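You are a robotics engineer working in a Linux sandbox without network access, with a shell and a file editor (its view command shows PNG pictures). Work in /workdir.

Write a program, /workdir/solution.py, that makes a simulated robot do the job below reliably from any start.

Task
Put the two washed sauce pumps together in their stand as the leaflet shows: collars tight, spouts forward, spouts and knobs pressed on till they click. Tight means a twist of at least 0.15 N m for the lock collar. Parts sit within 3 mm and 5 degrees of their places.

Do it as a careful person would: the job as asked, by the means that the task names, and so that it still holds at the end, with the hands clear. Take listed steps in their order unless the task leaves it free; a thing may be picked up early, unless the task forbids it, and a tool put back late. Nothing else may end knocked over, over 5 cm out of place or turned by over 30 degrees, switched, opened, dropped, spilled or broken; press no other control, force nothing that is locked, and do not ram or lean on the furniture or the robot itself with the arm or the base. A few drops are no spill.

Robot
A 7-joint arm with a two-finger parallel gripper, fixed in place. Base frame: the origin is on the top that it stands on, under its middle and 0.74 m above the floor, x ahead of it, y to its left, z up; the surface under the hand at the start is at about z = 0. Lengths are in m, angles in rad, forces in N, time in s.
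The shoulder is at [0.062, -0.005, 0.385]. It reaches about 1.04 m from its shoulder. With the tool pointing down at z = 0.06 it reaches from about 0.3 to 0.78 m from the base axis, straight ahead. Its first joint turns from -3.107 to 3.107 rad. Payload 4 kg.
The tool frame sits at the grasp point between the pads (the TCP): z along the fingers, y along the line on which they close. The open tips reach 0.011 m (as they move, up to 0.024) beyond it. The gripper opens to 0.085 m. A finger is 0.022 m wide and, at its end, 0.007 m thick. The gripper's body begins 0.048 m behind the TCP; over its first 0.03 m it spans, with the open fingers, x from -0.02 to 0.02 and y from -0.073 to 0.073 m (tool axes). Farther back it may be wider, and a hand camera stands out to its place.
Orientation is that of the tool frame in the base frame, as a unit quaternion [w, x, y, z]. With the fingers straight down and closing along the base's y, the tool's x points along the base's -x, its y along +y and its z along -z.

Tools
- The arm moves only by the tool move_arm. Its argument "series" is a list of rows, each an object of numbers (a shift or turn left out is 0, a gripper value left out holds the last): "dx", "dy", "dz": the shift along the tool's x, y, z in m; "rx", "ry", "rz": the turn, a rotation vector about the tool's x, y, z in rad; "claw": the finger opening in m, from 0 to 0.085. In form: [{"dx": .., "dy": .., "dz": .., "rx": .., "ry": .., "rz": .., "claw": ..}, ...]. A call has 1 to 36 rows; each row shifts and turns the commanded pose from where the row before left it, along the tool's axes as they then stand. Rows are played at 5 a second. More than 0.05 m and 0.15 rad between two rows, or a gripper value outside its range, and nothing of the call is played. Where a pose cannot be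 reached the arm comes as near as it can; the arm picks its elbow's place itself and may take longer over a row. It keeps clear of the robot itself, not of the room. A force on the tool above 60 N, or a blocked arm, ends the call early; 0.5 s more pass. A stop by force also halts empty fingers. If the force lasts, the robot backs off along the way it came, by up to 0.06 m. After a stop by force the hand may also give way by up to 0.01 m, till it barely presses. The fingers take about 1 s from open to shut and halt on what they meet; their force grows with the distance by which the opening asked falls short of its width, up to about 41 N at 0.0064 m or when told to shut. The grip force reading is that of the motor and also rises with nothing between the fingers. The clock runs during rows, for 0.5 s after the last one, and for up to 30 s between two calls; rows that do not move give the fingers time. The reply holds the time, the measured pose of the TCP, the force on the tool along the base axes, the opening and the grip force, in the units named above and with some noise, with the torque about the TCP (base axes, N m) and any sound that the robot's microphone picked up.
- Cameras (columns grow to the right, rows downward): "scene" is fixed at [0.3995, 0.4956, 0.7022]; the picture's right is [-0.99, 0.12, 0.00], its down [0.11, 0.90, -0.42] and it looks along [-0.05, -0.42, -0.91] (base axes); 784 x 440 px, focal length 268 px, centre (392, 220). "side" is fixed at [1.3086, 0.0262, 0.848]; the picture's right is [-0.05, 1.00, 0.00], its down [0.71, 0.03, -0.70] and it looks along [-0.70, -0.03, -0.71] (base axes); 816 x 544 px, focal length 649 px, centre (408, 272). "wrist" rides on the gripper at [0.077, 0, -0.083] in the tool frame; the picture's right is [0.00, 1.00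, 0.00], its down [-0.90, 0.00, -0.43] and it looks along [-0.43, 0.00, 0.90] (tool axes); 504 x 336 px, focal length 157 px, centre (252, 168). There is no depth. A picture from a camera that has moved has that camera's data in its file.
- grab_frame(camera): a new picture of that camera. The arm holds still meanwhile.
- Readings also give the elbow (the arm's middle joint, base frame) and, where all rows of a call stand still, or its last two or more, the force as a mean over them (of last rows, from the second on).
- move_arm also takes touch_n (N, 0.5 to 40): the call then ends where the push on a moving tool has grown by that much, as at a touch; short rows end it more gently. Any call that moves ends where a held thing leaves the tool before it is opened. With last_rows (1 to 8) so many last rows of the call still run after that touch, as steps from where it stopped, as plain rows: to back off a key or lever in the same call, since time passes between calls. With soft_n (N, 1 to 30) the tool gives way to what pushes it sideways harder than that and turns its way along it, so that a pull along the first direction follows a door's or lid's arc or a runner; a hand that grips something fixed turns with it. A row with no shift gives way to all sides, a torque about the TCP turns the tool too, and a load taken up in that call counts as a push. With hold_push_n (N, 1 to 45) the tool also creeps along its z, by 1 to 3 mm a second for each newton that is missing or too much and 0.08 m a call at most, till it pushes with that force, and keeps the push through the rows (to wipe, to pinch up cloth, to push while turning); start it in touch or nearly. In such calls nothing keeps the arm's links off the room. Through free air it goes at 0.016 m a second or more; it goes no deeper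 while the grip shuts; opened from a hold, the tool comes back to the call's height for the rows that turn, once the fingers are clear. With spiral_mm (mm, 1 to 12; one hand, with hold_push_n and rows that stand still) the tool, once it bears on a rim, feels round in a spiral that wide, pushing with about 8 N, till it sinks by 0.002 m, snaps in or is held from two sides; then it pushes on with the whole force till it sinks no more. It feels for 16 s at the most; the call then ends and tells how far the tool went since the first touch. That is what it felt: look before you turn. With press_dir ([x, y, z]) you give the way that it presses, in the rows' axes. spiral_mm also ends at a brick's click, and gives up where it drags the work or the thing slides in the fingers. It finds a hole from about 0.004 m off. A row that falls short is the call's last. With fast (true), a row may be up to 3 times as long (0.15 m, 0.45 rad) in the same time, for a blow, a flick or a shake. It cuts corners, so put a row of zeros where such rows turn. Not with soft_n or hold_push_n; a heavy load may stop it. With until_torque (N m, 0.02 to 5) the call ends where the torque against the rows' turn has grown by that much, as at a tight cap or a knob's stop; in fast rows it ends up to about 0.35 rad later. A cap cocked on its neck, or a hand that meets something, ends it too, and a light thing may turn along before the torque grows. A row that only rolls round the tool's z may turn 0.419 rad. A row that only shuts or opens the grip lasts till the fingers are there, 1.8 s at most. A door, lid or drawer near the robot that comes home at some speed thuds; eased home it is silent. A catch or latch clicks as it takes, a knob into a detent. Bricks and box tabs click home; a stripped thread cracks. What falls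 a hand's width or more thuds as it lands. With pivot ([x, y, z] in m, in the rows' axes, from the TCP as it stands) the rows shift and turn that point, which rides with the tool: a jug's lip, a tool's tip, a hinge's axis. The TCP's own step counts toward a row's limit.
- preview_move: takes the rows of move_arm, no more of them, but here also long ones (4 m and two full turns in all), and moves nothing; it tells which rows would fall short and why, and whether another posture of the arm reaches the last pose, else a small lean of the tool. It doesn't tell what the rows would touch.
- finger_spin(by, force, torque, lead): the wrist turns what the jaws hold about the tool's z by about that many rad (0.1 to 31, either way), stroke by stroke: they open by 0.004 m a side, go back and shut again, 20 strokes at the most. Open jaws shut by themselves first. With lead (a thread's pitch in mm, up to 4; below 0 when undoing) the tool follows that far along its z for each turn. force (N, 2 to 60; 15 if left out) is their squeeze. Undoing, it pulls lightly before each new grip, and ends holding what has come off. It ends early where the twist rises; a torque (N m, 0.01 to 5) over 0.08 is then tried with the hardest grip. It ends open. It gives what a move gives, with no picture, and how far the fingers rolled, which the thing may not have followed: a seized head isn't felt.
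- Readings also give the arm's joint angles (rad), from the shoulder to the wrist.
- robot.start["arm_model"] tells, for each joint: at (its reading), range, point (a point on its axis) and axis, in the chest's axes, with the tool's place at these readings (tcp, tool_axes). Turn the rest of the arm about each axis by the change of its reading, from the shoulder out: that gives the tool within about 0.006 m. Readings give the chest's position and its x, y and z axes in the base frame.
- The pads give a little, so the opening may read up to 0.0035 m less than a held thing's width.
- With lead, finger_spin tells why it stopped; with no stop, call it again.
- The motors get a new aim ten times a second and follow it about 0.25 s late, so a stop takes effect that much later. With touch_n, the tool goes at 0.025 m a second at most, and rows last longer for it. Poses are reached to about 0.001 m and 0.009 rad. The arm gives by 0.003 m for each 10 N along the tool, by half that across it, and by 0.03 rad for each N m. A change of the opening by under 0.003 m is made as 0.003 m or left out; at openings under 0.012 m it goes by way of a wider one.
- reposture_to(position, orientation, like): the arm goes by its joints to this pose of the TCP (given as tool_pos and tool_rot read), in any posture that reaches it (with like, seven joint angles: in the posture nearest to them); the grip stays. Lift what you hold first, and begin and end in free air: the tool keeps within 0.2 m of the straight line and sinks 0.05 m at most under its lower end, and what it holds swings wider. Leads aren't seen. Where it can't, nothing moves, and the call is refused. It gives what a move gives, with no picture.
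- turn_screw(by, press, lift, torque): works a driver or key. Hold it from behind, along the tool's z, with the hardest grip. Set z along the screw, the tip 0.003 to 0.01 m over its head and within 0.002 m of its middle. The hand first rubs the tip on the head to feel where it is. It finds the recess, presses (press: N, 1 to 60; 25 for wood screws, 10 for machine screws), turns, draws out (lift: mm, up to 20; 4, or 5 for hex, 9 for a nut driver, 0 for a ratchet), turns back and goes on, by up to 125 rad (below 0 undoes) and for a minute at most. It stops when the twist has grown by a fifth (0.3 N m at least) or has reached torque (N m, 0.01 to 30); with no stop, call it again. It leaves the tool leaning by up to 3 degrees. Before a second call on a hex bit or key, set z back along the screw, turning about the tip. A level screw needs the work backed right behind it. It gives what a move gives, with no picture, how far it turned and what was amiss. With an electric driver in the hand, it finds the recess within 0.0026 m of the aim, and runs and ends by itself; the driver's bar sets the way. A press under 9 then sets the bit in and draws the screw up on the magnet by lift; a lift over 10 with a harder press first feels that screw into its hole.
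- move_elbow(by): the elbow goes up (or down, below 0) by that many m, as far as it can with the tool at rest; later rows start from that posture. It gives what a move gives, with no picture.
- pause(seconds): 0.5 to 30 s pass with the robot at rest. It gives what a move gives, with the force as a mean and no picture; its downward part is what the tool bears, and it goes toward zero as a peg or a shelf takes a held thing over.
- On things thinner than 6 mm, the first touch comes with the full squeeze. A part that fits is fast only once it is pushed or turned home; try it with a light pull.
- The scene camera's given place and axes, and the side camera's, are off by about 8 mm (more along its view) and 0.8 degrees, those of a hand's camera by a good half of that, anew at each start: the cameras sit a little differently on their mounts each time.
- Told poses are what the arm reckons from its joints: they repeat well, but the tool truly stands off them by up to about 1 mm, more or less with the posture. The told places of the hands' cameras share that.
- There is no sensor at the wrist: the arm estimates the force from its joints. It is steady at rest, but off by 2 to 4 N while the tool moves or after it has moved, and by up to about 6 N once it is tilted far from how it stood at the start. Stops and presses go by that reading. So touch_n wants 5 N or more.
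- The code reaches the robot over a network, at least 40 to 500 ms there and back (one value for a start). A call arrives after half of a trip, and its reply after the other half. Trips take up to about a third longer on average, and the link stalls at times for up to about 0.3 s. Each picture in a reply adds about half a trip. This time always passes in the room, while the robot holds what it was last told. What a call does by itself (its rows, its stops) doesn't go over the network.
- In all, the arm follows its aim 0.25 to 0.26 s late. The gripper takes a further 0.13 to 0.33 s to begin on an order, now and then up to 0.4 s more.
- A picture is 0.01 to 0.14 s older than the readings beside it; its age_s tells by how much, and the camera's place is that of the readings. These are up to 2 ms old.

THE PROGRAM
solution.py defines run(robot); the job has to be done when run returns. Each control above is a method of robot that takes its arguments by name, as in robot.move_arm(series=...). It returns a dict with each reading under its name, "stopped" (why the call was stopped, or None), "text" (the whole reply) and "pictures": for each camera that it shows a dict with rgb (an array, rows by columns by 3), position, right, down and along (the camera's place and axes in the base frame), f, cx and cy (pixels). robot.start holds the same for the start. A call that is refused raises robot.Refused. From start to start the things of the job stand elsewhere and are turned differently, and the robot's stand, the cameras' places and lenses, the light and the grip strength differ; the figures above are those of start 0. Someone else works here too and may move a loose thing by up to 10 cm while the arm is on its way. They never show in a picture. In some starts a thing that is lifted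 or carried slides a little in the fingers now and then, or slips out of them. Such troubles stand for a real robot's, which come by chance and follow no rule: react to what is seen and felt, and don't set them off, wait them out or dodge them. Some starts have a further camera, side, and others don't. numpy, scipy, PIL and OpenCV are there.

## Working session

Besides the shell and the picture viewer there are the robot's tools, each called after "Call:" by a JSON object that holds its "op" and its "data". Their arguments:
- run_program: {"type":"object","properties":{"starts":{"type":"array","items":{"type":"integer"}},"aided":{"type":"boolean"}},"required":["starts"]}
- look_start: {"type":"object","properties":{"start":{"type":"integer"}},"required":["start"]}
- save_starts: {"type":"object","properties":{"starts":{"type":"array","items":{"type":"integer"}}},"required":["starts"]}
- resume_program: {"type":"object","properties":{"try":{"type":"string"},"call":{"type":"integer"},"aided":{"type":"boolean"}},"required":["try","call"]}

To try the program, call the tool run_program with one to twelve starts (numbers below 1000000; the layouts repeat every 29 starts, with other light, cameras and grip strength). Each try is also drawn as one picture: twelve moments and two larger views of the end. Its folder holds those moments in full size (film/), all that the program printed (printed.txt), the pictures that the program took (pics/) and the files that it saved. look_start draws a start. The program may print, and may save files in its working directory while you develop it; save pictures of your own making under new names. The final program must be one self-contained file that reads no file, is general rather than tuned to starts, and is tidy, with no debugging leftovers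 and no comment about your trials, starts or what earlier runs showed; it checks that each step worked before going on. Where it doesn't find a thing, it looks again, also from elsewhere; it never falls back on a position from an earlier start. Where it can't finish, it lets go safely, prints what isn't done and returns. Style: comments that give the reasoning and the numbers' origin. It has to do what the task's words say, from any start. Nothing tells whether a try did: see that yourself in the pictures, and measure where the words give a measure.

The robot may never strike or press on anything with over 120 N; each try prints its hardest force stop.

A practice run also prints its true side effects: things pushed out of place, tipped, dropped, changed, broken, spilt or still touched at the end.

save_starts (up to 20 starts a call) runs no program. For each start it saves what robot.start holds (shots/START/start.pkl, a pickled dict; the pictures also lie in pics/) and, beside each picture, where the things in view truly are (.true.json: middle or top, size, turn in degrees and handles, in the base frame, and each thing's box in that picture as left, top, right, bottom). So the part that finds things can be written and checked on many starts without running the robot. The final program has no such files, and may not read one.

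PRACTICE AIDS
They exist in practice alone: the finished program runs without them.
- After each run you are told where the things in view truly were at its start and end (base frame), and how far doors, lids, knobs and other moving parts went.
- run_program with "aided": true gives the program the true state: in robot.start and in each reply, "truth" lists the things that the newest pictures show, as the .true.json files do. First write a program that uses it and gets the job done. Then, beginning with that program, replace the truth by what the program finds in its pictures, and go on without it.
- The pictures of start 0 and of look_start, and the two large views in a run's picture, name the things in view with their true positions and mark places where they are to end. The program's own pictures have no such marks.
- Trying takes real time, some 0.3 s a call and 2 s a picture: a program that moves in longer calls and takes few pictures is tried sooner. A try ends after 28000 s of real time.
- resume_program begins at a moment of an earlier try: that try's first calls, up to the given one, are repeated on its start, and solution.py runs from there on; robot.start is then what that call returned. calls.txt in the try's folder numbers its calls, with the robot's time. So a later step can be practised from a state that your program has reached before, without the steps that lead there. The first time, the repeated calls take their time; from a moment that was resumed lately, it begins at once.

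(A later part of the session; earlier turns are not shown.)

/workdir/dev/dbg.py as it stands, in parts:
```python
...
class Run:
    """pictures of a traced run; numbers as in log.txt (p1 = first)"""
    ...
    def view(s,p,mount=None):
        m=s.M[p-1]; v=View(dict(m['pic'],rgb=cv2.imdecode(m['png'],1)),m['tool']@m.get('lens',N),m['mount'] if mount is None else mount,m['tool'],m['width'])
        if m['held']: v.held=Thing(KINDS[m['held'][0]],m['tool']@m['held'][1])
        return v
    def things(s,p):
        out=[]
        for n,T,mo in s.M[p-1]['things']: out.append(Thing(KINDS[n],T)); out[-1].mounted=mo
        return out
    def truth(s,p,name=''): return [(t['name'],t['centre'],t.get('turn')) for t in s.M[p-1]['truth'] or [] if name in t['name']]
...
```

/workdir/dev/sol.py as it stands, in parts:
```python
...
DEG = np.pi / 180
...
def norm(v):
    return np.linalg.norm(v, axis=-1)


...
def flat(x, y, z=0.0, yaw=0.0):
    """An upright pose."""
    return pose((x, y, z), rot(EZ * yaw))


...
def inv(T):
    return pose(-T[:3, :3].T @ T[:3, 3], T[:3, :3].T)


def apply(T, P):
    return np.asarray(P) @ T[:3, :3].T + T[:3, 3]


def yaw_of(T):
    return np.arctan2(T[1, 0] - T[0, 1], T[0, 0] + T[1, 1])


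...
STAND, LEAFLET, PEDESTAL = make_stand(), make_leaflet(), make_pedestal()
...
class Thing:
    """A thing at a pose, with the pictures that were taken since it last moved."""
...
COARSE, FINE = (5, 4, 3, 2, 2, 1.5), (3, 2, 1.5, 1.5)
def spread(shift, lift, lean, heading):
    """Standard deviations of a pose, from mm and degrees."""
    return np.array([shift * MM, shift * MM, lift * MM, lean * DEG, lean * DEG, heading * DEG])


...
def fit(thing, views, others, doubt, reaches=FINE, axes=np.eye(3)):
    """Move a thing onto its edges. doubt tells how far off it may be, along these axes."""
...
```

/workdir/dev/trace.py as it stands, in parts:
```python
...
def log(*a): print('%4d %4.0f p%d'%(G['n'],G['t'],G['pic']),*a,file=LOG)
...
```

```bash
cd /workdir; for s in 197 198 215 218 228 230 231 204; do echo "== $s"; tail -8 runs/039_start$s/log.txt | grep -v accept | cut -c1-140; done; sed -n 1,200p dev/trace.py | grep -n "off" 
```

```text
== 197
 975 1535 p149  aim mouth [-0.1 -0.0 21.0] seat [-0.1 -0.0 0.0]
 980 1543 p149  short 1.1 off [0.2 -0.3]
 981 1545 p149 HEARD snap
 992 1556 p151  measured cover [359.6 -386.6 80.6] y-90 t0.2 err[0.6 0.4 -0.4] off[1.2 0.5]
 992 1556 p151 == centred at the end red  real 1682
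 992 1556 p151 == centred at the end yel  real 1682
 994 1562 p151 end real 1685
== 198
 971 1768 p150 HEARD snap
 982 1784 p152  measured cover [514.4 31.6 81.9] y45 t1.0 err[-0.6 -0.4 0.9] off[-0.2 -1.8]
 982 1784 p152 == centred at the end red  real 1917
 982 1784 p152 == centred at the end yel  real 1917
 984 1792 p152  plan 4.2 w62 lean 44/44 open 84/74 -> cover
1001 1818 p154  measured cover [513.2 33.2 81.8] y45 t0.0 err[0.2 0.2 0.8] off[1.0 0.6]
1003 1822 p154 end real 1963
== 215
1050 1510 p169  aim mouth [-0.4 -0.4 21.0] seat [-0.4 -0.4 0.0]
1055 1517 p169  short 1.3 off [0.8 0.4]
1056 1519 p169 HEARD snap
1067 1532 p171  measured cover [550.2 -4.7 81.0] y45 t0.5 err[0.2 -0.7 0.0] off[0.3 -1.5]
1067 1532 p171 == centred at the end red  real 1712
1067 1532 p171 == centred at the end yel  real 1712
1069 1536 p171 end real 1714
== 218
 863 1588 p137  aim mouth [-0.4 -0.7 11.0] seat [-0.4 -0.7 0.0]
 868 1596 p137  short 0.1 off [-0.3 0.4]
 869 1599 p137 HEARD snap
 880 1616 p139  measured cover [514.6 32.2 81.1] y46 t0.1 err[0.6 0.2 0.1] off[1.2 -0.4]
 880 1616 p139 == centred at the end red  real 1792
 880 1616 p139 == centred at the end yel  real 1792
 882 1622 p139 end real 1795
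== 228
 805 1143 p131  aim mouth [-0.1 -0.2 11.0] seat [-0.1 -0.2 0.0]
 810 1148 p131  short 0.6 off [0.2 -0.4]
 818 1160 p131 HEARD snap
 829 1172 p133  measured cover [515.1 102.2 81.4] y46 t0.3 err[0.1 0.2 0.4] off[1.2 -0.5]
 829 1172 p133 == centred at the end red  real 1400
 829 1172 p133 == centred at the end yel  real 1400
 831 1177 p133 end real 1403
== 230
 913 1388 p141  plan 4.5 w62 lean 45/45 open 84/74 -> cover
 930 1414 p143  measured cover [582.1 -38.3 81.6] y44 t0.0 err[0.1 -0.3 0.6] off[-0.9 -0.5]
 930 1414 p143 == centred at the end yel  real 1595
 932 1418 p143  plan 4.1 w62 lean 44/44 open 84/74 -> cover
 949 1439 p145  measured cover [514.9 33.2 81.8] y45 t0.0 err[0.9 0.2 0.8] off[1.9 -0.1]
 951 1443 p145  plan 4.3 w62 lean 45/45 open 84/74 -> cover
 967 1463 p147  measured cover [513.5 32.2 81.8] y45 t0.0 err[0.5 0.2 0.8] off[0.2 0.1]
 969 1466 p147 end real 1657
== 231
 910 1309 p145  aim mouth [0.1 -0.4 21.1] seat [0.1 -0.4 0.1]
 915 1316 p145  short 0.8 off [0.3 0.7]
 916 1318 p145 HEARD snap
 927 1330 p147  measured cover [478.6 -4.4 81.0] y45 t0.2 err[-0.4 -0.4 -0.0] off[-0.3 -0.6]
 927 1330 p147 == centred at the end red  real 1563
 927 1330 p147 == centred at the end yel  real 1563
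 929 1335 p147 end real 1566
== 204
 927 1385 p145  aim mouth [0.4 -0.6 11.0] seat [0.4 -0.6 -0.0]
 932 1391 p145  short -0.2 off [0.5 0.2]
 933 1393 p145 HEARD snap
 944 1407 p147  measured cover [514.7 31.3 80.8] y45 t0.2 err[-0.3 0.3 -0.2] off[-0.0 -1.4]
 944 1407 p147 == centred at the end red  real 1629
 944 1407 p147 == centred at the end yel  real 1629
 946 1412 p147 end real 1631
61:wrap_(g_,'work_in',lambda r,room,p,m,s:log(' short %.1f'%(r*1000),'off',mm((room.arm.T-s)[:2,3])))
65:wrap_(Pump,'measure',lambda r,p:log(' measured',*[show(p.parts[k])+' off'+mm(apply(inv(p.stand.T@p.bay),p.parts[k].T[:3,3])[:2]) for k in (COVER,) if k in p.parts]))
78:    st=dict(things=[(id(t),t.kind,t.T,t.mounted,t.level) for t in room.things],mount=room.arm.mount,pumps=[(id(p.stand),p.bay,p.knob,{k:id(t) for k,t in p.parts.items()},p.offsets,set(G['done'])) for p in G['pumps']])
103:            for s,bay,knob,parts,offs,done in st['pumps']:
104:                p=Pump(room,by[s],bay[1,3],knob); p.parts={k:by[i] for k,i in parts.items()}; p.offsets=offs; pumps.append(p); G['skip']=G.get('skip',set())|{d if isinstance(d,tuple) else (knob.name,d) for d in done}
```

```bash
cd /workdir && ls runs/039_start198 runs/039_start198/film
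```

```text
runs/039_start198:
calls.txt
film
film.png
log.txt
meta.pkl
moves.txt
pics
printed.txt
solution.py
state

runs/039_start198/film:
00_0s.png
01_44s.png
02_103s.png
03_169s.png
04_270s.png
05_376s.png
06_572s.png
07_789s.png
08_1046s.png
09_1288s.png
10_1506s.png
11_1822s.png
```

```bash
cd /workdir && cat dev/trace.py | cut -c1-260 | head -76; cat dev/dbg.py | cut -c1-200
```

```text
import pickle,time,os,traceback
NAMES={'sauce jar':JAR,'pump cover':COVER,'valve ball':BALL,'pump plunger':PLUNGER,'lock collar':COLLAR,'portion ring':RING,'outlet valve':VALVE,'sauce spout':SPOUT,'ketchup knob':RED_KNOB,'mustard knob':YELLOW_KNOB}
G=dict(t=0,n=0,pic=0,t0=time.time(),truth=None,done=set(),room=None,meta=[],depth=0)
LOG=open('log.txt','w',buffering=1); CALLS=open('moves.txt','w',buffering=1)
def log(*a): print('%4d %4.0f p%d'%(G['n'],G['t'],G['pic']),*a,file=LOG)
def mm(v): return '['+' '.join('%.1f'%x for x in np.asarray(v)*1000)+']'
def lean_(T): return np.arccos(np.clip(-T[2,2],-1,1))/DEG
def show(t):
    o='%s %s y%.0f t%.1f'%(t.kind.name,mm(t.middle),yaw_of(t.T)/DEG,tilt_of(t.T)/DEG)
    c=t.middle
    d=[c-np.array(x['centre']) for x in G['truth'] or [] if NAMES.get(x['name']) is t.kind]
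    return o+(' err'+mm(min(d,key=norm)) if d and min(map(norm,d))<0.03 else '')
class Spy:
    def __init__(s,r): s.r=r; s.start=r.start; s.Refused=r.Refused
    def __getattr__(s,n):
        def f(**k):
            G['n']+=1
            out=getattr(s.r,n)(**k)
            if 't' in out: G['t']=out['t']
            if n=='grab_frame':
                G['pic']+=1; G['truth']=out.get('truth'); room=G['room']
                G['meta'].append(dict(n=G['n'],pic={a:b for a,b in out['pictures']['wrist'].items() if a!='rgb'},png=cv2.imencode('.png',out['pictures']['wrist']['rgb'])[1],tool=room.arm.T,lens=room.arm.lens,width=room.arm.width,mount=room.arm.mount.copy(),tru
                    things=[(t.kind.name,t.T,t.mounted) for t in room.others()],held=room.held and (room.held.kind.name,room.in_hand)))
            elif n!='preview_move':
                print(G['n'],'%.1f'%G['t'],n,len(k.get('series',())),{a:b for a,b in k.items() if a not in('series','press_dir')} or '',mm(out['tool_pos']),'F',np.round(out['force'],1).tolist(),'M',np.round(out['torque'],2).tolist(),'w%.1f'%(out['gripper_width
                e=out['elbow']
                room=G['room']; S=room and room.of(SURROUNDINGS)
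                if S and (apply(inv(S[0].T),e)[0]<-0.52 or e[2]<0.36) and G['n']>G.get('el',-99)+15: log('ELBOW',mm(apply(inv(S[0].T),e)),np.round(out['joint angles'],1)); G['el']=G['n']
                if n=='move_elbow': log(' raised',mm(np.array(e)-G['e']),'tool',mm(np.array(out['tool_pos'])-room.arm.T[:3,3]))
                G['e']=np.array(e)
                if out.get('heard'): log('HEARD',out['heard'])
            elif 'would fall short' in out: print(G['n'],'preview',str(out['would fall short'])[:200],file=CALLS)
            return out
        return f
def wrap_(owner,name,after=None,before=None):
    f=owner[name] if isinstance(owner,dict) else getattr(owner,name)
    def g(*a,**k):
        if before: before(*a,**k)
        try: r=f(*a,**k)
        except Trouble as e:
            if not getattr(e,'told',0): log('!!',name,e); e.told=1
            raise
        if after: after(r,*a,**k)
        return r
    owner.__setitem__(name,g) if isinstance(owner,dict) else setattr(owner,name,g)
g_=globals()
def pdesc(p,*a):
    if p is None: return log(' no plan')
    log(' plan %.1f w%.0f lean %.0f/%.0f open %.0f/%.0f -> %s%s'%(p.cost,p.hold[2]*1000,lean_(p.tool),lean_(p.place.T@inv(p.part)@p.tool),p.opening*1000,p.release*1000,p.place.host.kind.name,' rest t%.0f'%(tilt_of(p.place.T)/DEG) if p.place.onward else ''))
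wrap_(g_,'inspect',lambda r,room,t:log(' seen',show(t),'b%.2f'%belief(t,t.views,room.others())))
wrap_(g_,'reach_for',pdesc)
def rdesc(w,start,goal,obs,width,load=None):
    if load and w and G['room'].held: z=[apply(T@load[1],load[0].points)[:,2].min() for T in w]; log(' way',len(w),'foot',[int(1000*z[int(k)]) for k in np.linspace(0,len(z)-1,min(9,len(z)))]) if max(z)>0.2 or len(w)>12 else 0
    if w is None: log(' no way')
wrap_(g_,'route',rdesc)
wrap_(g_,'take',lambda r,room,t,p,*a:log(' took',show(t),'moved',mm(t.middle-apply(p.part,t.kind.middle)),'w%.1f'%(room.arm.width*1000)))
def b_(room,view): G['ih']=room.in_hand
wrap_(g_,'measure_in_hand',lambda r,room,v:log(' inhand',show(room.held),'d',mm(apply(room.in_hand,room.held.kind.middle)-apply(G['ih'],room.held.kind.middle)),np.round(rotvec(room.in_hand[:3,:3]@G['ih'][:3,:3].T)/DEG,1),'s%.2f'%support(v.held,[v],room.others(
wrap_(g_,'take_aim',lambda r,room,p:log(' aim mouth',mm((r[0]@room.in_hand-p.T)[:3,3]),'seat',mm((r[1]@room.in_hand-p.T)[:3,3])))
wrap_(g_,'work_in',lambda r,room,p,m,s:log(' short %.1f'%(r*1000),'off',mm((room.arm.T-s)[:2,3])))
wrap_(g_,'recover',None,lambda room,t:log('RECOVER',t))
wrap_(g_,'hunt',lambda r,room,k,h:log(' hunted',[show(t) for t in room.loose(k)]))
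wrap_(g_,'make_room',None,lambda room,t:log('MAKE ROOM'))
wrap_(Pump,'measure',lambda r,p:log(' measured',*[show(p.parts[k])+' off'+mm(apply(inv(p.stand.T@p.bay),p.parts[k].T[:3,3])[:2]) for k in (COVER,) if k in p.parts]))
wrap_(Pump,'accept',None,lambda p,t,o=None:log(' accept',show(t),'rel',mm(apply(inv(p.place(t.kind).T),t.T[:3,3])),'%.1f'%(yaw_of(inv(p.place(t.kind).T)@t.T)/DEG) if t.kind.turns else '','b%.2f'%belief(t,t.views,p.room.others(t)) if t.views else ''))
wrap_(Pump,'collar_height',lambda r,*a:log(' collar high %.1f'%(r*1000)))
ALL={k.name:k for k in list(KIT)+[STAND,LEAFLET,PEDESTAL,JAR_MAT,PARTS_MAT,BLUE_MAT,SURROUNDINGS]}
class Pk(pickle.Pickler):
    def persistent_id(s,o): return ('k',o.name) if isinstance(o,Kind) else ('r',0) if isinstance(o,Spy) else ('v',0) if isinstance(o,View) else None
class Upk(pickle.Unpickler):
    def persistent_load(s,p): return ALL[p[1]] if p[0]=='k' else G['robot'] if p[0]=='r' else None
def dump(room,action,tries):
    if 'pumps' not in G: return
    name=getattr(action,'func',action).__name__+' '+' '.join(a.name for a in getattr(action,'args',()) if isinstance(a,Kind))
    log('==',name,'real %.0f'%(time.time()-G['t0']))
from sol import *
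from vlib import montage,truth,load_start
import pickle,glob,json
from PIL import Image
def crop(v,things=(),X=None,rad=0.06,out=300,others=(),hand_too=False):
    h_,w_=v.image.shape[:2]
    if X is None: s=out/h_; o0=np.zeros(2); size=(int(w_*s),out)
    else:
        u=v.project(np.array(X)); h=rad*v.f/max(apply(inv(v.T),X)[2],0.02); s=out/(2*h); o0=u-h; size=(out,out)
    src=v.image*(0.5+0.5*v.clear()[...,None]) if hand_too else v.image
    im=cv2.warpAffine(src,np.array([[s,0,-o0[0]*s],[0,s,-o0[1]*s]]),size,flags=cv2.INTER_CUBIC).clip(0,255).astype(np.uint8)
    for t in things:
        for tr in traces(t,[v],others):
            tr.locate()
            for p in (tr.pixels-o0)*s: cv2.circle(im,(int(p[0]*16),int(p[1]*16)),12,(255,0,255),-1,cv2.LINE_AA,4)
    return im
def tpose(st): return pose(st['tool_pos'],Rotation.from_quat(np.roll(st['tool_rot'],-1)).as_matrix())
N=pose((0.077,0,-0.083),np.array([[0,1,0],[-0.9027,0,-0.4303],[-0.4303,0,0.9027]]).T)
def old_views(run,mount):
    S=pickle.load(open(f'/workdir/runs/{run}/shots.pkl','rb'))
    return [View(s['pictures']['wrist'],mount,tpose(s['state']),s['state']['gripper_width']) if 'wrist' in s['pictures'] else None for s in S],S
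def show(t): return '%s %s yaw %.1f tilt %.1f'%(t.kind.name,np.round(t.middle*1000,1),yaw_of(t.T)/DEG,tilt_of(t.T)/DEG)

def survey_log(run,mount=None):
    """views of a Spy log"""
    s,l=pickle.load(open(f'/workdir/runs/{run}/log.pkl','rb'))
    mount=np.zeros(6) if mount is None else mount
    st=s; V=[]; tr=[]
    for n,k,o in l:
        if 'tool_pos' in o and n!='preview_move': st=o
        if n=='grab_frame' and 'wrist' in o['pictures']:
            V.append(View(o['pictures']['wrist'],tpose(st)@N,mount,tpose(st),st['gripper_width'])); tr.append(o.get('truth'))
    return s,V,tr
KINDS={k.name:k for k in list(KIT)+[STAND,LEAFLET,PEDESTAL,JAR_MAT,PARTS_MAT,BLUE_MAT,SURROUNDINGS]}
def scene(st):
    return [Thing(KINDS[n],T) for n,T in pickle.load(open('/workdir/dev/scenes.pkl','rb'))[st]]
np.set_printoptions(suppress=True,linewidth=200)
class Run:
    """pictures of a traced run; numbers as in log.txt (p1 = first)"""
    def __init__(s,name): s.dir=glob.glob(f'/workdir/runs/{name}*')[0]; s.M=pickle.load(open(s.dir+'/meta.pkl','rb'))
    def view(s,p,mount=None):
        m=s.M[p-1]; v=View(dict(m['pic'],rgb=cv2.imdecode(m['png'],1)),m['tool']@m.get('lens',N),m['mount'] if mount is None else mount,m['tool'],m['width'])
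        if m['held']: v.held=Thing(KINDS[m['held'][0]],m['tool']@m['held'][1])
        return v
    def things(s,p):
        out=[]
        for n,T,mo in s.M[p-1]['things']: out.append(Thing(KINDS[n],T)); out[-1].mounted=mo
        return out
    def truth(s,p,name=''): return [(t['name'],t['centre'],t.get('turn')) for t in s.M[p-1]['truth'] or [] if name in t['name']]
    def sheet(s,ps,path='/tmp/a.png',cols=3,out=336,X=None,rad=0.06,at=None,draw=True):
        ims=[]
        for p in ps:
            v=s.view(p); T=s.things(at or p)
            ims.append(crop(v,[t for t in T if t.kind in KIT or t.kind is STAND]*draw+[v.held]*bool(v.held and draw),X,rad,out,T))
        montage(ims,cols,path,labels=[str(p) for p in ps])
```

```bash
cd /workdir && cat > dev/t42.py <<'E'
from dbg import *
import sys
for d in sorted(glob.glob('/workdir/runs/03[6-9]_*')+glob.glob('/workdir/runs/04*')):
    try: R=Run(d.split('/')[-1])
    except Exception as e: print(d,'x'); continue
    n=len(R.M); S=[t for t in R.things(n) if t.kind is STAND][0].T
    a=round(yaw_of(S)/DEG/45)*45*DEG; F=flat(0,0,0,a); c=apply(inv(F),S[:3,3])
    nom=np.array([0.386+0.05*round((c[0]-0.386)/0.05), np.sign(c[1])*(0.390+0.05*round((abs(c[1])-0.39)/0.05))])
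    last={}
    out=[]
    for name,x0 in (('sauce jar',0),('pump cover',0),('valve ball',-.017),('ketchup knob',-.017),('outlet valve',.032)):
        for sg in (-1,1):
            got=None
            for p in range(n,n-8,-1):
                for nm,cen,tu in R.truth(p,name):
                    q=apply(inv(F),np.array(cen))[:2]-nom-(x0,sg*0.0485)
                    if norm(q)<0.012 and got is None: got=q
            if got is not None: out.append('%s %s'%(name.split()[1][:3],np.round(got*1000,1).tolist()))
    print(d[-12:],np.round((c[:2]-nom)*1000,1),'%.1f'%((yaw_of(S)-a)/DEG),' '.join(out))
print(set(t[0] for p in range(1,n) for t in R.truth(p)))
E
dev/py t42.py
```

```text
036_start173 [-0.9  0.2] -0.1 jar [-0.1, -0.6] jar [-0.1, -1.4] cov [-0.1, -0.6] cov [-0.1, -0.0] bal [-0.8, 0.1] bal [-0.1, -0.0] kno [-0.8, -1.3] val [0.4, -0.6] val [0.4, -0.0]
036_start175 [-0.7  0.9] -0.1 jar [-1.3, 0.1] jar [0.1, -0.7] cov [-1.3, 0.1] cov [-0.6, -0.0] bal [-1.3, 1.5] bal [-1.3, -0.7] kno [-2.0, 0.8] val [-0.1, 0.8] val [1.3, -0.0]
036_start184 [-0.7  0.1] -0.1 jar [0.1, 0.1] jar [0.1, 0.7] cov [0.1, 0.1] cov [0.8, 1.4] bal [-0.6, -0.6] bal [0.1, 2.1] kno [-1.3, 0.1] val [0.6, 0.1] val [2.0, 0.7]
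036_start190 [-0.8  0.8] 0.1 jar [0.1, 0.1] jar [0.1, 0.7] cov [-0.6, 0.8] cov [-1.3, 0.7] bal [-0.6, 0.8] bal [-2.0, 1.4] kno [-1.3, 0.1] val [0.6, 1.5] val [0.6, 0.7]
036_start191 [-1.8  0.5] -0.1 jar [0.1, 0.1] jar [0.1, -0.7] cov [0.1, -1.3] cov [0.8, -0.0] bal [0.1, -1.3] bal [0.8, -0.0] kno [-0.6, -0.6] val [0.6, -1.3] val [1.3, -0.0]
036_start194 [-1.4  0.8] -0.0 jar [0.1, -0.4] jar [-1.3, 0.2] cov [-0.6, 0.3] cov [-2.0, 0.9] bal [0.1, -0.4] bal [-2.0, 2.3] kno [-1.3, -0.4] val [-0.1, 0.3] val [-0.8, 0.2]
036_start200 [-0.6  0.2] -0.0 jar [0.1, 0.1] jar [0.1, 0.7] cov [-0.6, -0.6] cov [0.8, 1.4] bal [-0.6, -2.0] bal [0.8, 1.4] kno [-1.3, -1.3] val [1.3, -0.6] val [1.3, -0.0]
037_start176 [-0.9  0.1] -0.0 jar [0.0, -0.5] jar [-2.0, -0.5] cov [0.0, -0.5] cov [5.0, -1.5] bal [-0.0, -0.5] bal [7.0, 8.5] kno [-1.0, -1.5] val [1.0, -0.5]
037_start177 [-2.1  1.2] -0.1 jar [-0.6, -0.6] jar [-1.3, -0.7] cov [-0.6, -0.6] cov [-2.0, -0.0] bal [-2.7, -1.3] bal [-2.0, -0.0] kno [-2.0, -0.6] val [-0.1, -0.6] val [-1.5, -0.0]
037_start178 [0.  0.6] 0.0 jar [0.6, 0.1] jar [-0.1, -0.0] cov [-0.1, -0.6] cov [0.6, 0.7] bal [-0.1, -0.6] bal [-0.1, -1.4] kno [-0.8, 0.1] val [0.4, -0.6] val [1.1, 0.7]
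037_start181 [-1.6  0.2] -0.2 jar [0.1, 0.1] jar [0.1, -0.7] cov [-0.6, -0.6] cov [0.8, -0.0] bal [-0.6, -0.6] bal [-0.6, -0.0] kno [-2.0, -0.6] val [0.6, -1.3] val [2.0, 0.7]
037_start183 [-0.9  0.5] -0.0 jar [-0.4, 0.6]
037_start185 [-0.3  0.7] -0.0 jar [0.1, 0.1] jar [0.1, -0.7] cov [0.1, 0.1] cov [0.1, -0.7] bal [0.8, 0.8] bal [0.1, -0.7] kno [-1.3, 0.1] val [1.3, -0.6] val [1.3, -0.0]
037_start203 [-1.  20.1] -0.0 
037_start209 [-0.4  0.4] 0.1 jar [0.1, 0.1] jar [0.1, -0.7] cov [0.8, -0.6] cov [0.8, -0.0] bal [0.8, -0.6] bal [0.1, -0.7] kno [-0.6, -0.6] val [1.3, -0.6] val [1.3, -0.0]
038_start176 [-0.7 -0.1] -0.2 jar [0.0, -0.5] jar [-1.0, -0.5] cov [0.0, -0.5] cov [-1.0, 0.5] bal [-1.0, 0.5] bal [-2.0, -0.5] kno [-2.0, -0.5] val [1.0, -1.5] val [-1.0, -0.5]
038_start183 [-1.1  0.7] -0.1 jar [-0.4, 0.6] jar [0.3, -0.9] cov [0.3, 1.3] cov [-0.4, -0.2] bal [0.3, 1.3] bal [-0.4, -0.2] kno [-1.1, 1.3] val [2.2, 1.3] val [0.8, -0.9]
038_start187 [-1.1  0.5] -0.1 jar [-0.1, -0.6] jar [-0.1, -1.4] cov [-0.1, -0.6] cov [0.6, -0.7] bal [-0.8, -1.3] bal [-0.8, -0.7] kno [-0.8, -1.3] val [0.4, 0.8] val [1.1, -0.7]
038_start188 [-0.6 -0.2] -0.1 jar [0.0, -0.5] jar [0.0, -0.5] cov [-1.0, -0.5] cov [0.0, -0.5] bal [-1.0, -1.5] bal [-1.0, -0.5] kno [-3.0, -0.5] val [-0.0, -0.5] val [2.0, 0.5]
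038_start192 [-0.1  0.6] 0.1 jar [0.1, 0.6] jar [0.1, -0.2] cov [0.1, 0.6] cov [0.1, -0.2] bal [-0.6, -0.1] bal [0.1, -0.2] kno [-0.6, -0.1] val [1.3, -0.1] val [1.3, -2.4]
038_start193 [-0.9  0.7] 0.1 jar [0.1, 0.1] jar [-0.6, -0.0] cov [0.8, -0.6] cov [0.8, -0.0] bal [0.1, -1.3] bal [-1.3, -0.7] kno [-0.6, -0.6] val [1.3, -0.6] val [1.3, -0.0]
038_start195 [-0.5  0.4] -0.1 jar [-0.8, -0.4] jar [0.6, -1.2] cov [-0.8, -0.4] cov [1.3, -0.5] bal [-1.5, 0.3] bal [-1.5, -0.5] kno [-1.5, -1.1] val [-0.3, -0.4] val [1.8, -0.5]
038_start196 [-0.9  0.3] -0.2 jar [0.1, -0.4] jar [0.1, -1.2] cov [0.8, 0.3] cov [0.8, -0.5] bal [0.8, -1.1] bal [-0.6, -1.9] kno [-0.6, 0.3] val [2.7, 0.3] val [2.0, -1.2]
039_start197 [-0.8 20.2] 0.0 
039_start198 [-0.7  1.2] -0.0 jar [0.1, 0.1] jar [0.1, 0.7] cov [0.8, -0.6] cov [0.1, 2.1] bal [-0.6, -2.0] bal [-0.6, 2.8] kno [-0.6, -0.6] val [2.0, 0.1] val [1.3, 1.4]
039_start204 [-0.1  0.8] -0.0 jar [0.1, 0.1] jar [0.1, -0.7] cov [0.8, -0.6] cov [0.1, -0.7] bal [0.8, -0.6] bal [-1.3, -2.2] kno [-0.6, 0.8] val [2.0, 0.1] val [0.6, -0.7]
039_start215 [-1.   0.1] -0.0 jar [0.1, -0.8] jar [0.1, -1.7] cov [0.8, -0.1] cov [0.1, -0.2] bal [-1.3, -0.8] bal [-0.6, -0.9] kno [-0.6, -0.1] val [1.3, -1.5] val [0.6, -1.7]
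039_start218 [-0.6  0.4] -0.1 jar [0.1, 0.1] jar [-0.6, -0.0] cov [0.8, 0.8] cov [0.1, 0.7] bal [0.8, -0.6] bal [-0.6, -0.0] kno [0.1, 0.1] val [1.3, -0.6] val [0.6, 0.7]
039_start228 [-0.8  0. ] 0.1 jar [-0.4, -0.4] jar [0.3, -0.5] cov [-0.4, -0.4] cov [0.3, -0.5] bal [-1.1, -1.1] bal [-1.8, -1.2] kno [-1.1, -1.1] val [0.8, -1.1] val [0.8, 0.9]
039_start230 [-0.4  0.7] -0.2 jar [-1.3, 0.1] jar [0.1, 0.7] cov [-1.3, 0.1] cov [-0.6, 1.4] bal [-2.0, 0.8] bal [-1.3, 0.7] kno [-2.7, 0.1] val [-0.8, -1.3] val [-0.8, 0.7]
039_start231 [-0.6  0.3] -0.1 jar [-0.1, -0.6] jar [0.6, -0.7] cov [-0.1, -0.6] cov [-0.1, -0.0] bal [-0.8, -1.3] bal [-0.8, -0.7] kno [-1.5, -0.6] val [-0.3, -1.3] val [0.4, -0.0]
{'ketchup knob', 'valve ball', 'sauce jar', 'lock collar', 'sauce spout', 'outlet valve', 'portion ring', 'pump cover', 'pump plunger'}
```

```bash
cd /workdir && cat > dev/t43.py <<'E'
from dbg import *
import sys,re
rows=[]
for d in sorted(glob.glob('/workdir/runs/03[6-9]_*')+glob.glob('/workdir/runs/04*')):
    R=Run(d.split('/')[-1])
    n=len(R.M); S=[t for t in R.things(n) if t.kind is STAND][0].T
    a=round(yaw_of(S)/DEG/45)*45*DEG; F=flat(0,0,0,a); c=apply(inv(F),S[:3,3])
    nom=np.array([0.386+0.05*round((c[0]-0.386)/0.05), np.sign(c[1])*(0.390+0.05*round((abs(c[1])-0.39)/0.05))])
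    if norm(c[:2]-nom)>0.01: continue
    L=[l for l in open(d+'/log.txt') if 'measured cover' in l]
    for l in L[2::4]:
        p=int(l.split()[2][1:]); m=re.search(r'cover \[(.*?)\] y(\S+) t(\S+) err\[(.*?)\] off\[(.*?)\]',l)
        if not m or p+1>n: continue
        mid=np.array(m[1].split(),float); err=np.array(m[4].split(),float); off=np.array(m[5].split(),float)
        q=apply(inv(F),(mid-err)/1000)[:2]-nom; q[1]-=np.sign(q[1])*0.0485
        T=R.things(p+1); st=[t for t in T if t.kind is STAND][0]; st2=Thing(STAND,st.T)
        V=[R.view(p-1),R.view(p)]
        fit(st2,V,[t for t in T if t is not st],spread(2,0.3,0.1,0.3),COARSE)
        sh=apply(inv(st.T),st2.T[:3,3])[:2]*1000
        rows.append([*(off-q*1000),*(off-sh-q*1000)])
    r=np.array(rows[-len(L[2::4]):]); print(d[-12:],np.round(r.mean(0),1),np.round(r.std(0),1),flush=True)
r=np.array(rows); print(len(r),r.mean(0),r.std(0),np.abs(r).max(0))
E
dev/py t43.py
```

```text
036_start173 [ 0.8 -0.   0.4 -0.9] [0.4 0.3 0.6 0.5]
036_start175 [ 0.8 -1.6  1.  -1.3] [1.  0.3 1.1 0.4]
036_start184 [-0.5 -0.6 -0.4 -0.7] [0.6 0.3 0.4 0.5]
036_start190 [-0.1 -1.1 -0.  -1.3] [0.6 0.3 0.5 0.7]
036_start191 [ 0.6 -0.4  0.9  0.1] [0.5 0.4 1.  0.9]
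036_start194 [1.3 0.1 1.  0. ] [0.5 0.3 0.7 0.4]
036_start200 [ 0.2 -0.2  0.5 -0.1] [0.4 0.2 0.6 0.4]
037_start176 [ 0.4 -0.2  0.2 -0.1] [0.4 0.5 0.8 0.6]
037_start177 [ 0.2 -0.1  0.5  0.2] [0.7 0.4 0.8 0.5]
037_start178 [-0.1 -0.8  0.4 -0.8] [0.4 0.6 0.8 0.5]
037_start181 [ 1.6 -0.1  1.5 -0.3] [0.8 0.2 0.8 0.3]
037_start183 [ 0.5 -0.5  0.6 -0.5] [0.8 0.6 0.9 0.8]
037_start185 [-0.1 -0.3  0.5 -0.3] [0.5 0.2 0.9 0.4]
037_start209 [-0.5 -0.4 -0.6 -0.4] [0.8 0.6 0.6 0.7]
038_start176 [ 0.2 -0.4  0.3 -0.7] [0.9 0.2 0.7 0.4]
038_start183 [ 0.3 -0.7  0.5 -0.5] [0.3 0.3 0.7 0.7]
038_start187 [ 1.1 -0.5  1.2 -0.6] [0.5 0.4 0.8 0.5]
038_start188 [ 1.6 -0.1  2.9 -0.3] [1.2 0.7 1.4 0.7]
038_start192 [ 0.4 -1.   0.5 -0.9] [0.2 0.3 0.3 0.8]
038_start193 [-0.7 -0.1 -0.6 -0.5] [0.7 0.4 0.8 0.2]
038_start195 [ 0.4  0.1  0.7 -0.5] [0.6 0.2 0.9 1. ]
038_start196 [-0.4 -0.7 -0.5 -0.9] [0.7 0.2 0.8 0.2]
039_start198 [-0.3 -1.3 -0.  -1.3] [0.5 0.4 0.5 0.4]
039_start204 [ 0.8  0.2  0.4 -0.1] [0.4 0.3 0.5 0.5]
039_start215 [ 0.4 -0.4  0.6 -0.5] [0.4 0.2 0.8 0.4]
039_start218 [ 1.1 -0.9  0.9 -0.8] [0.7 0.2 0.4 0.5]
039_start228 [ 0.3 -0.1  0.4 -0.8] [0.5 0.3 0.5 0.8]
039_start230 [ 0.4 -0.7  0.5 -0.1] [0.9 0.3 0.8 0.3]
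039_start231 [ 0.7 -0.4  0.6 -0.6] [0.7 0.6 0.2 0.7]
120 [ 0.42696774 -0.45571897  0.51300391 -0.53792947] [0.85526205 0.58182222 1.00169305 0.71802022] [3.4        2.08163825 4.93687335 2.35818572]
```

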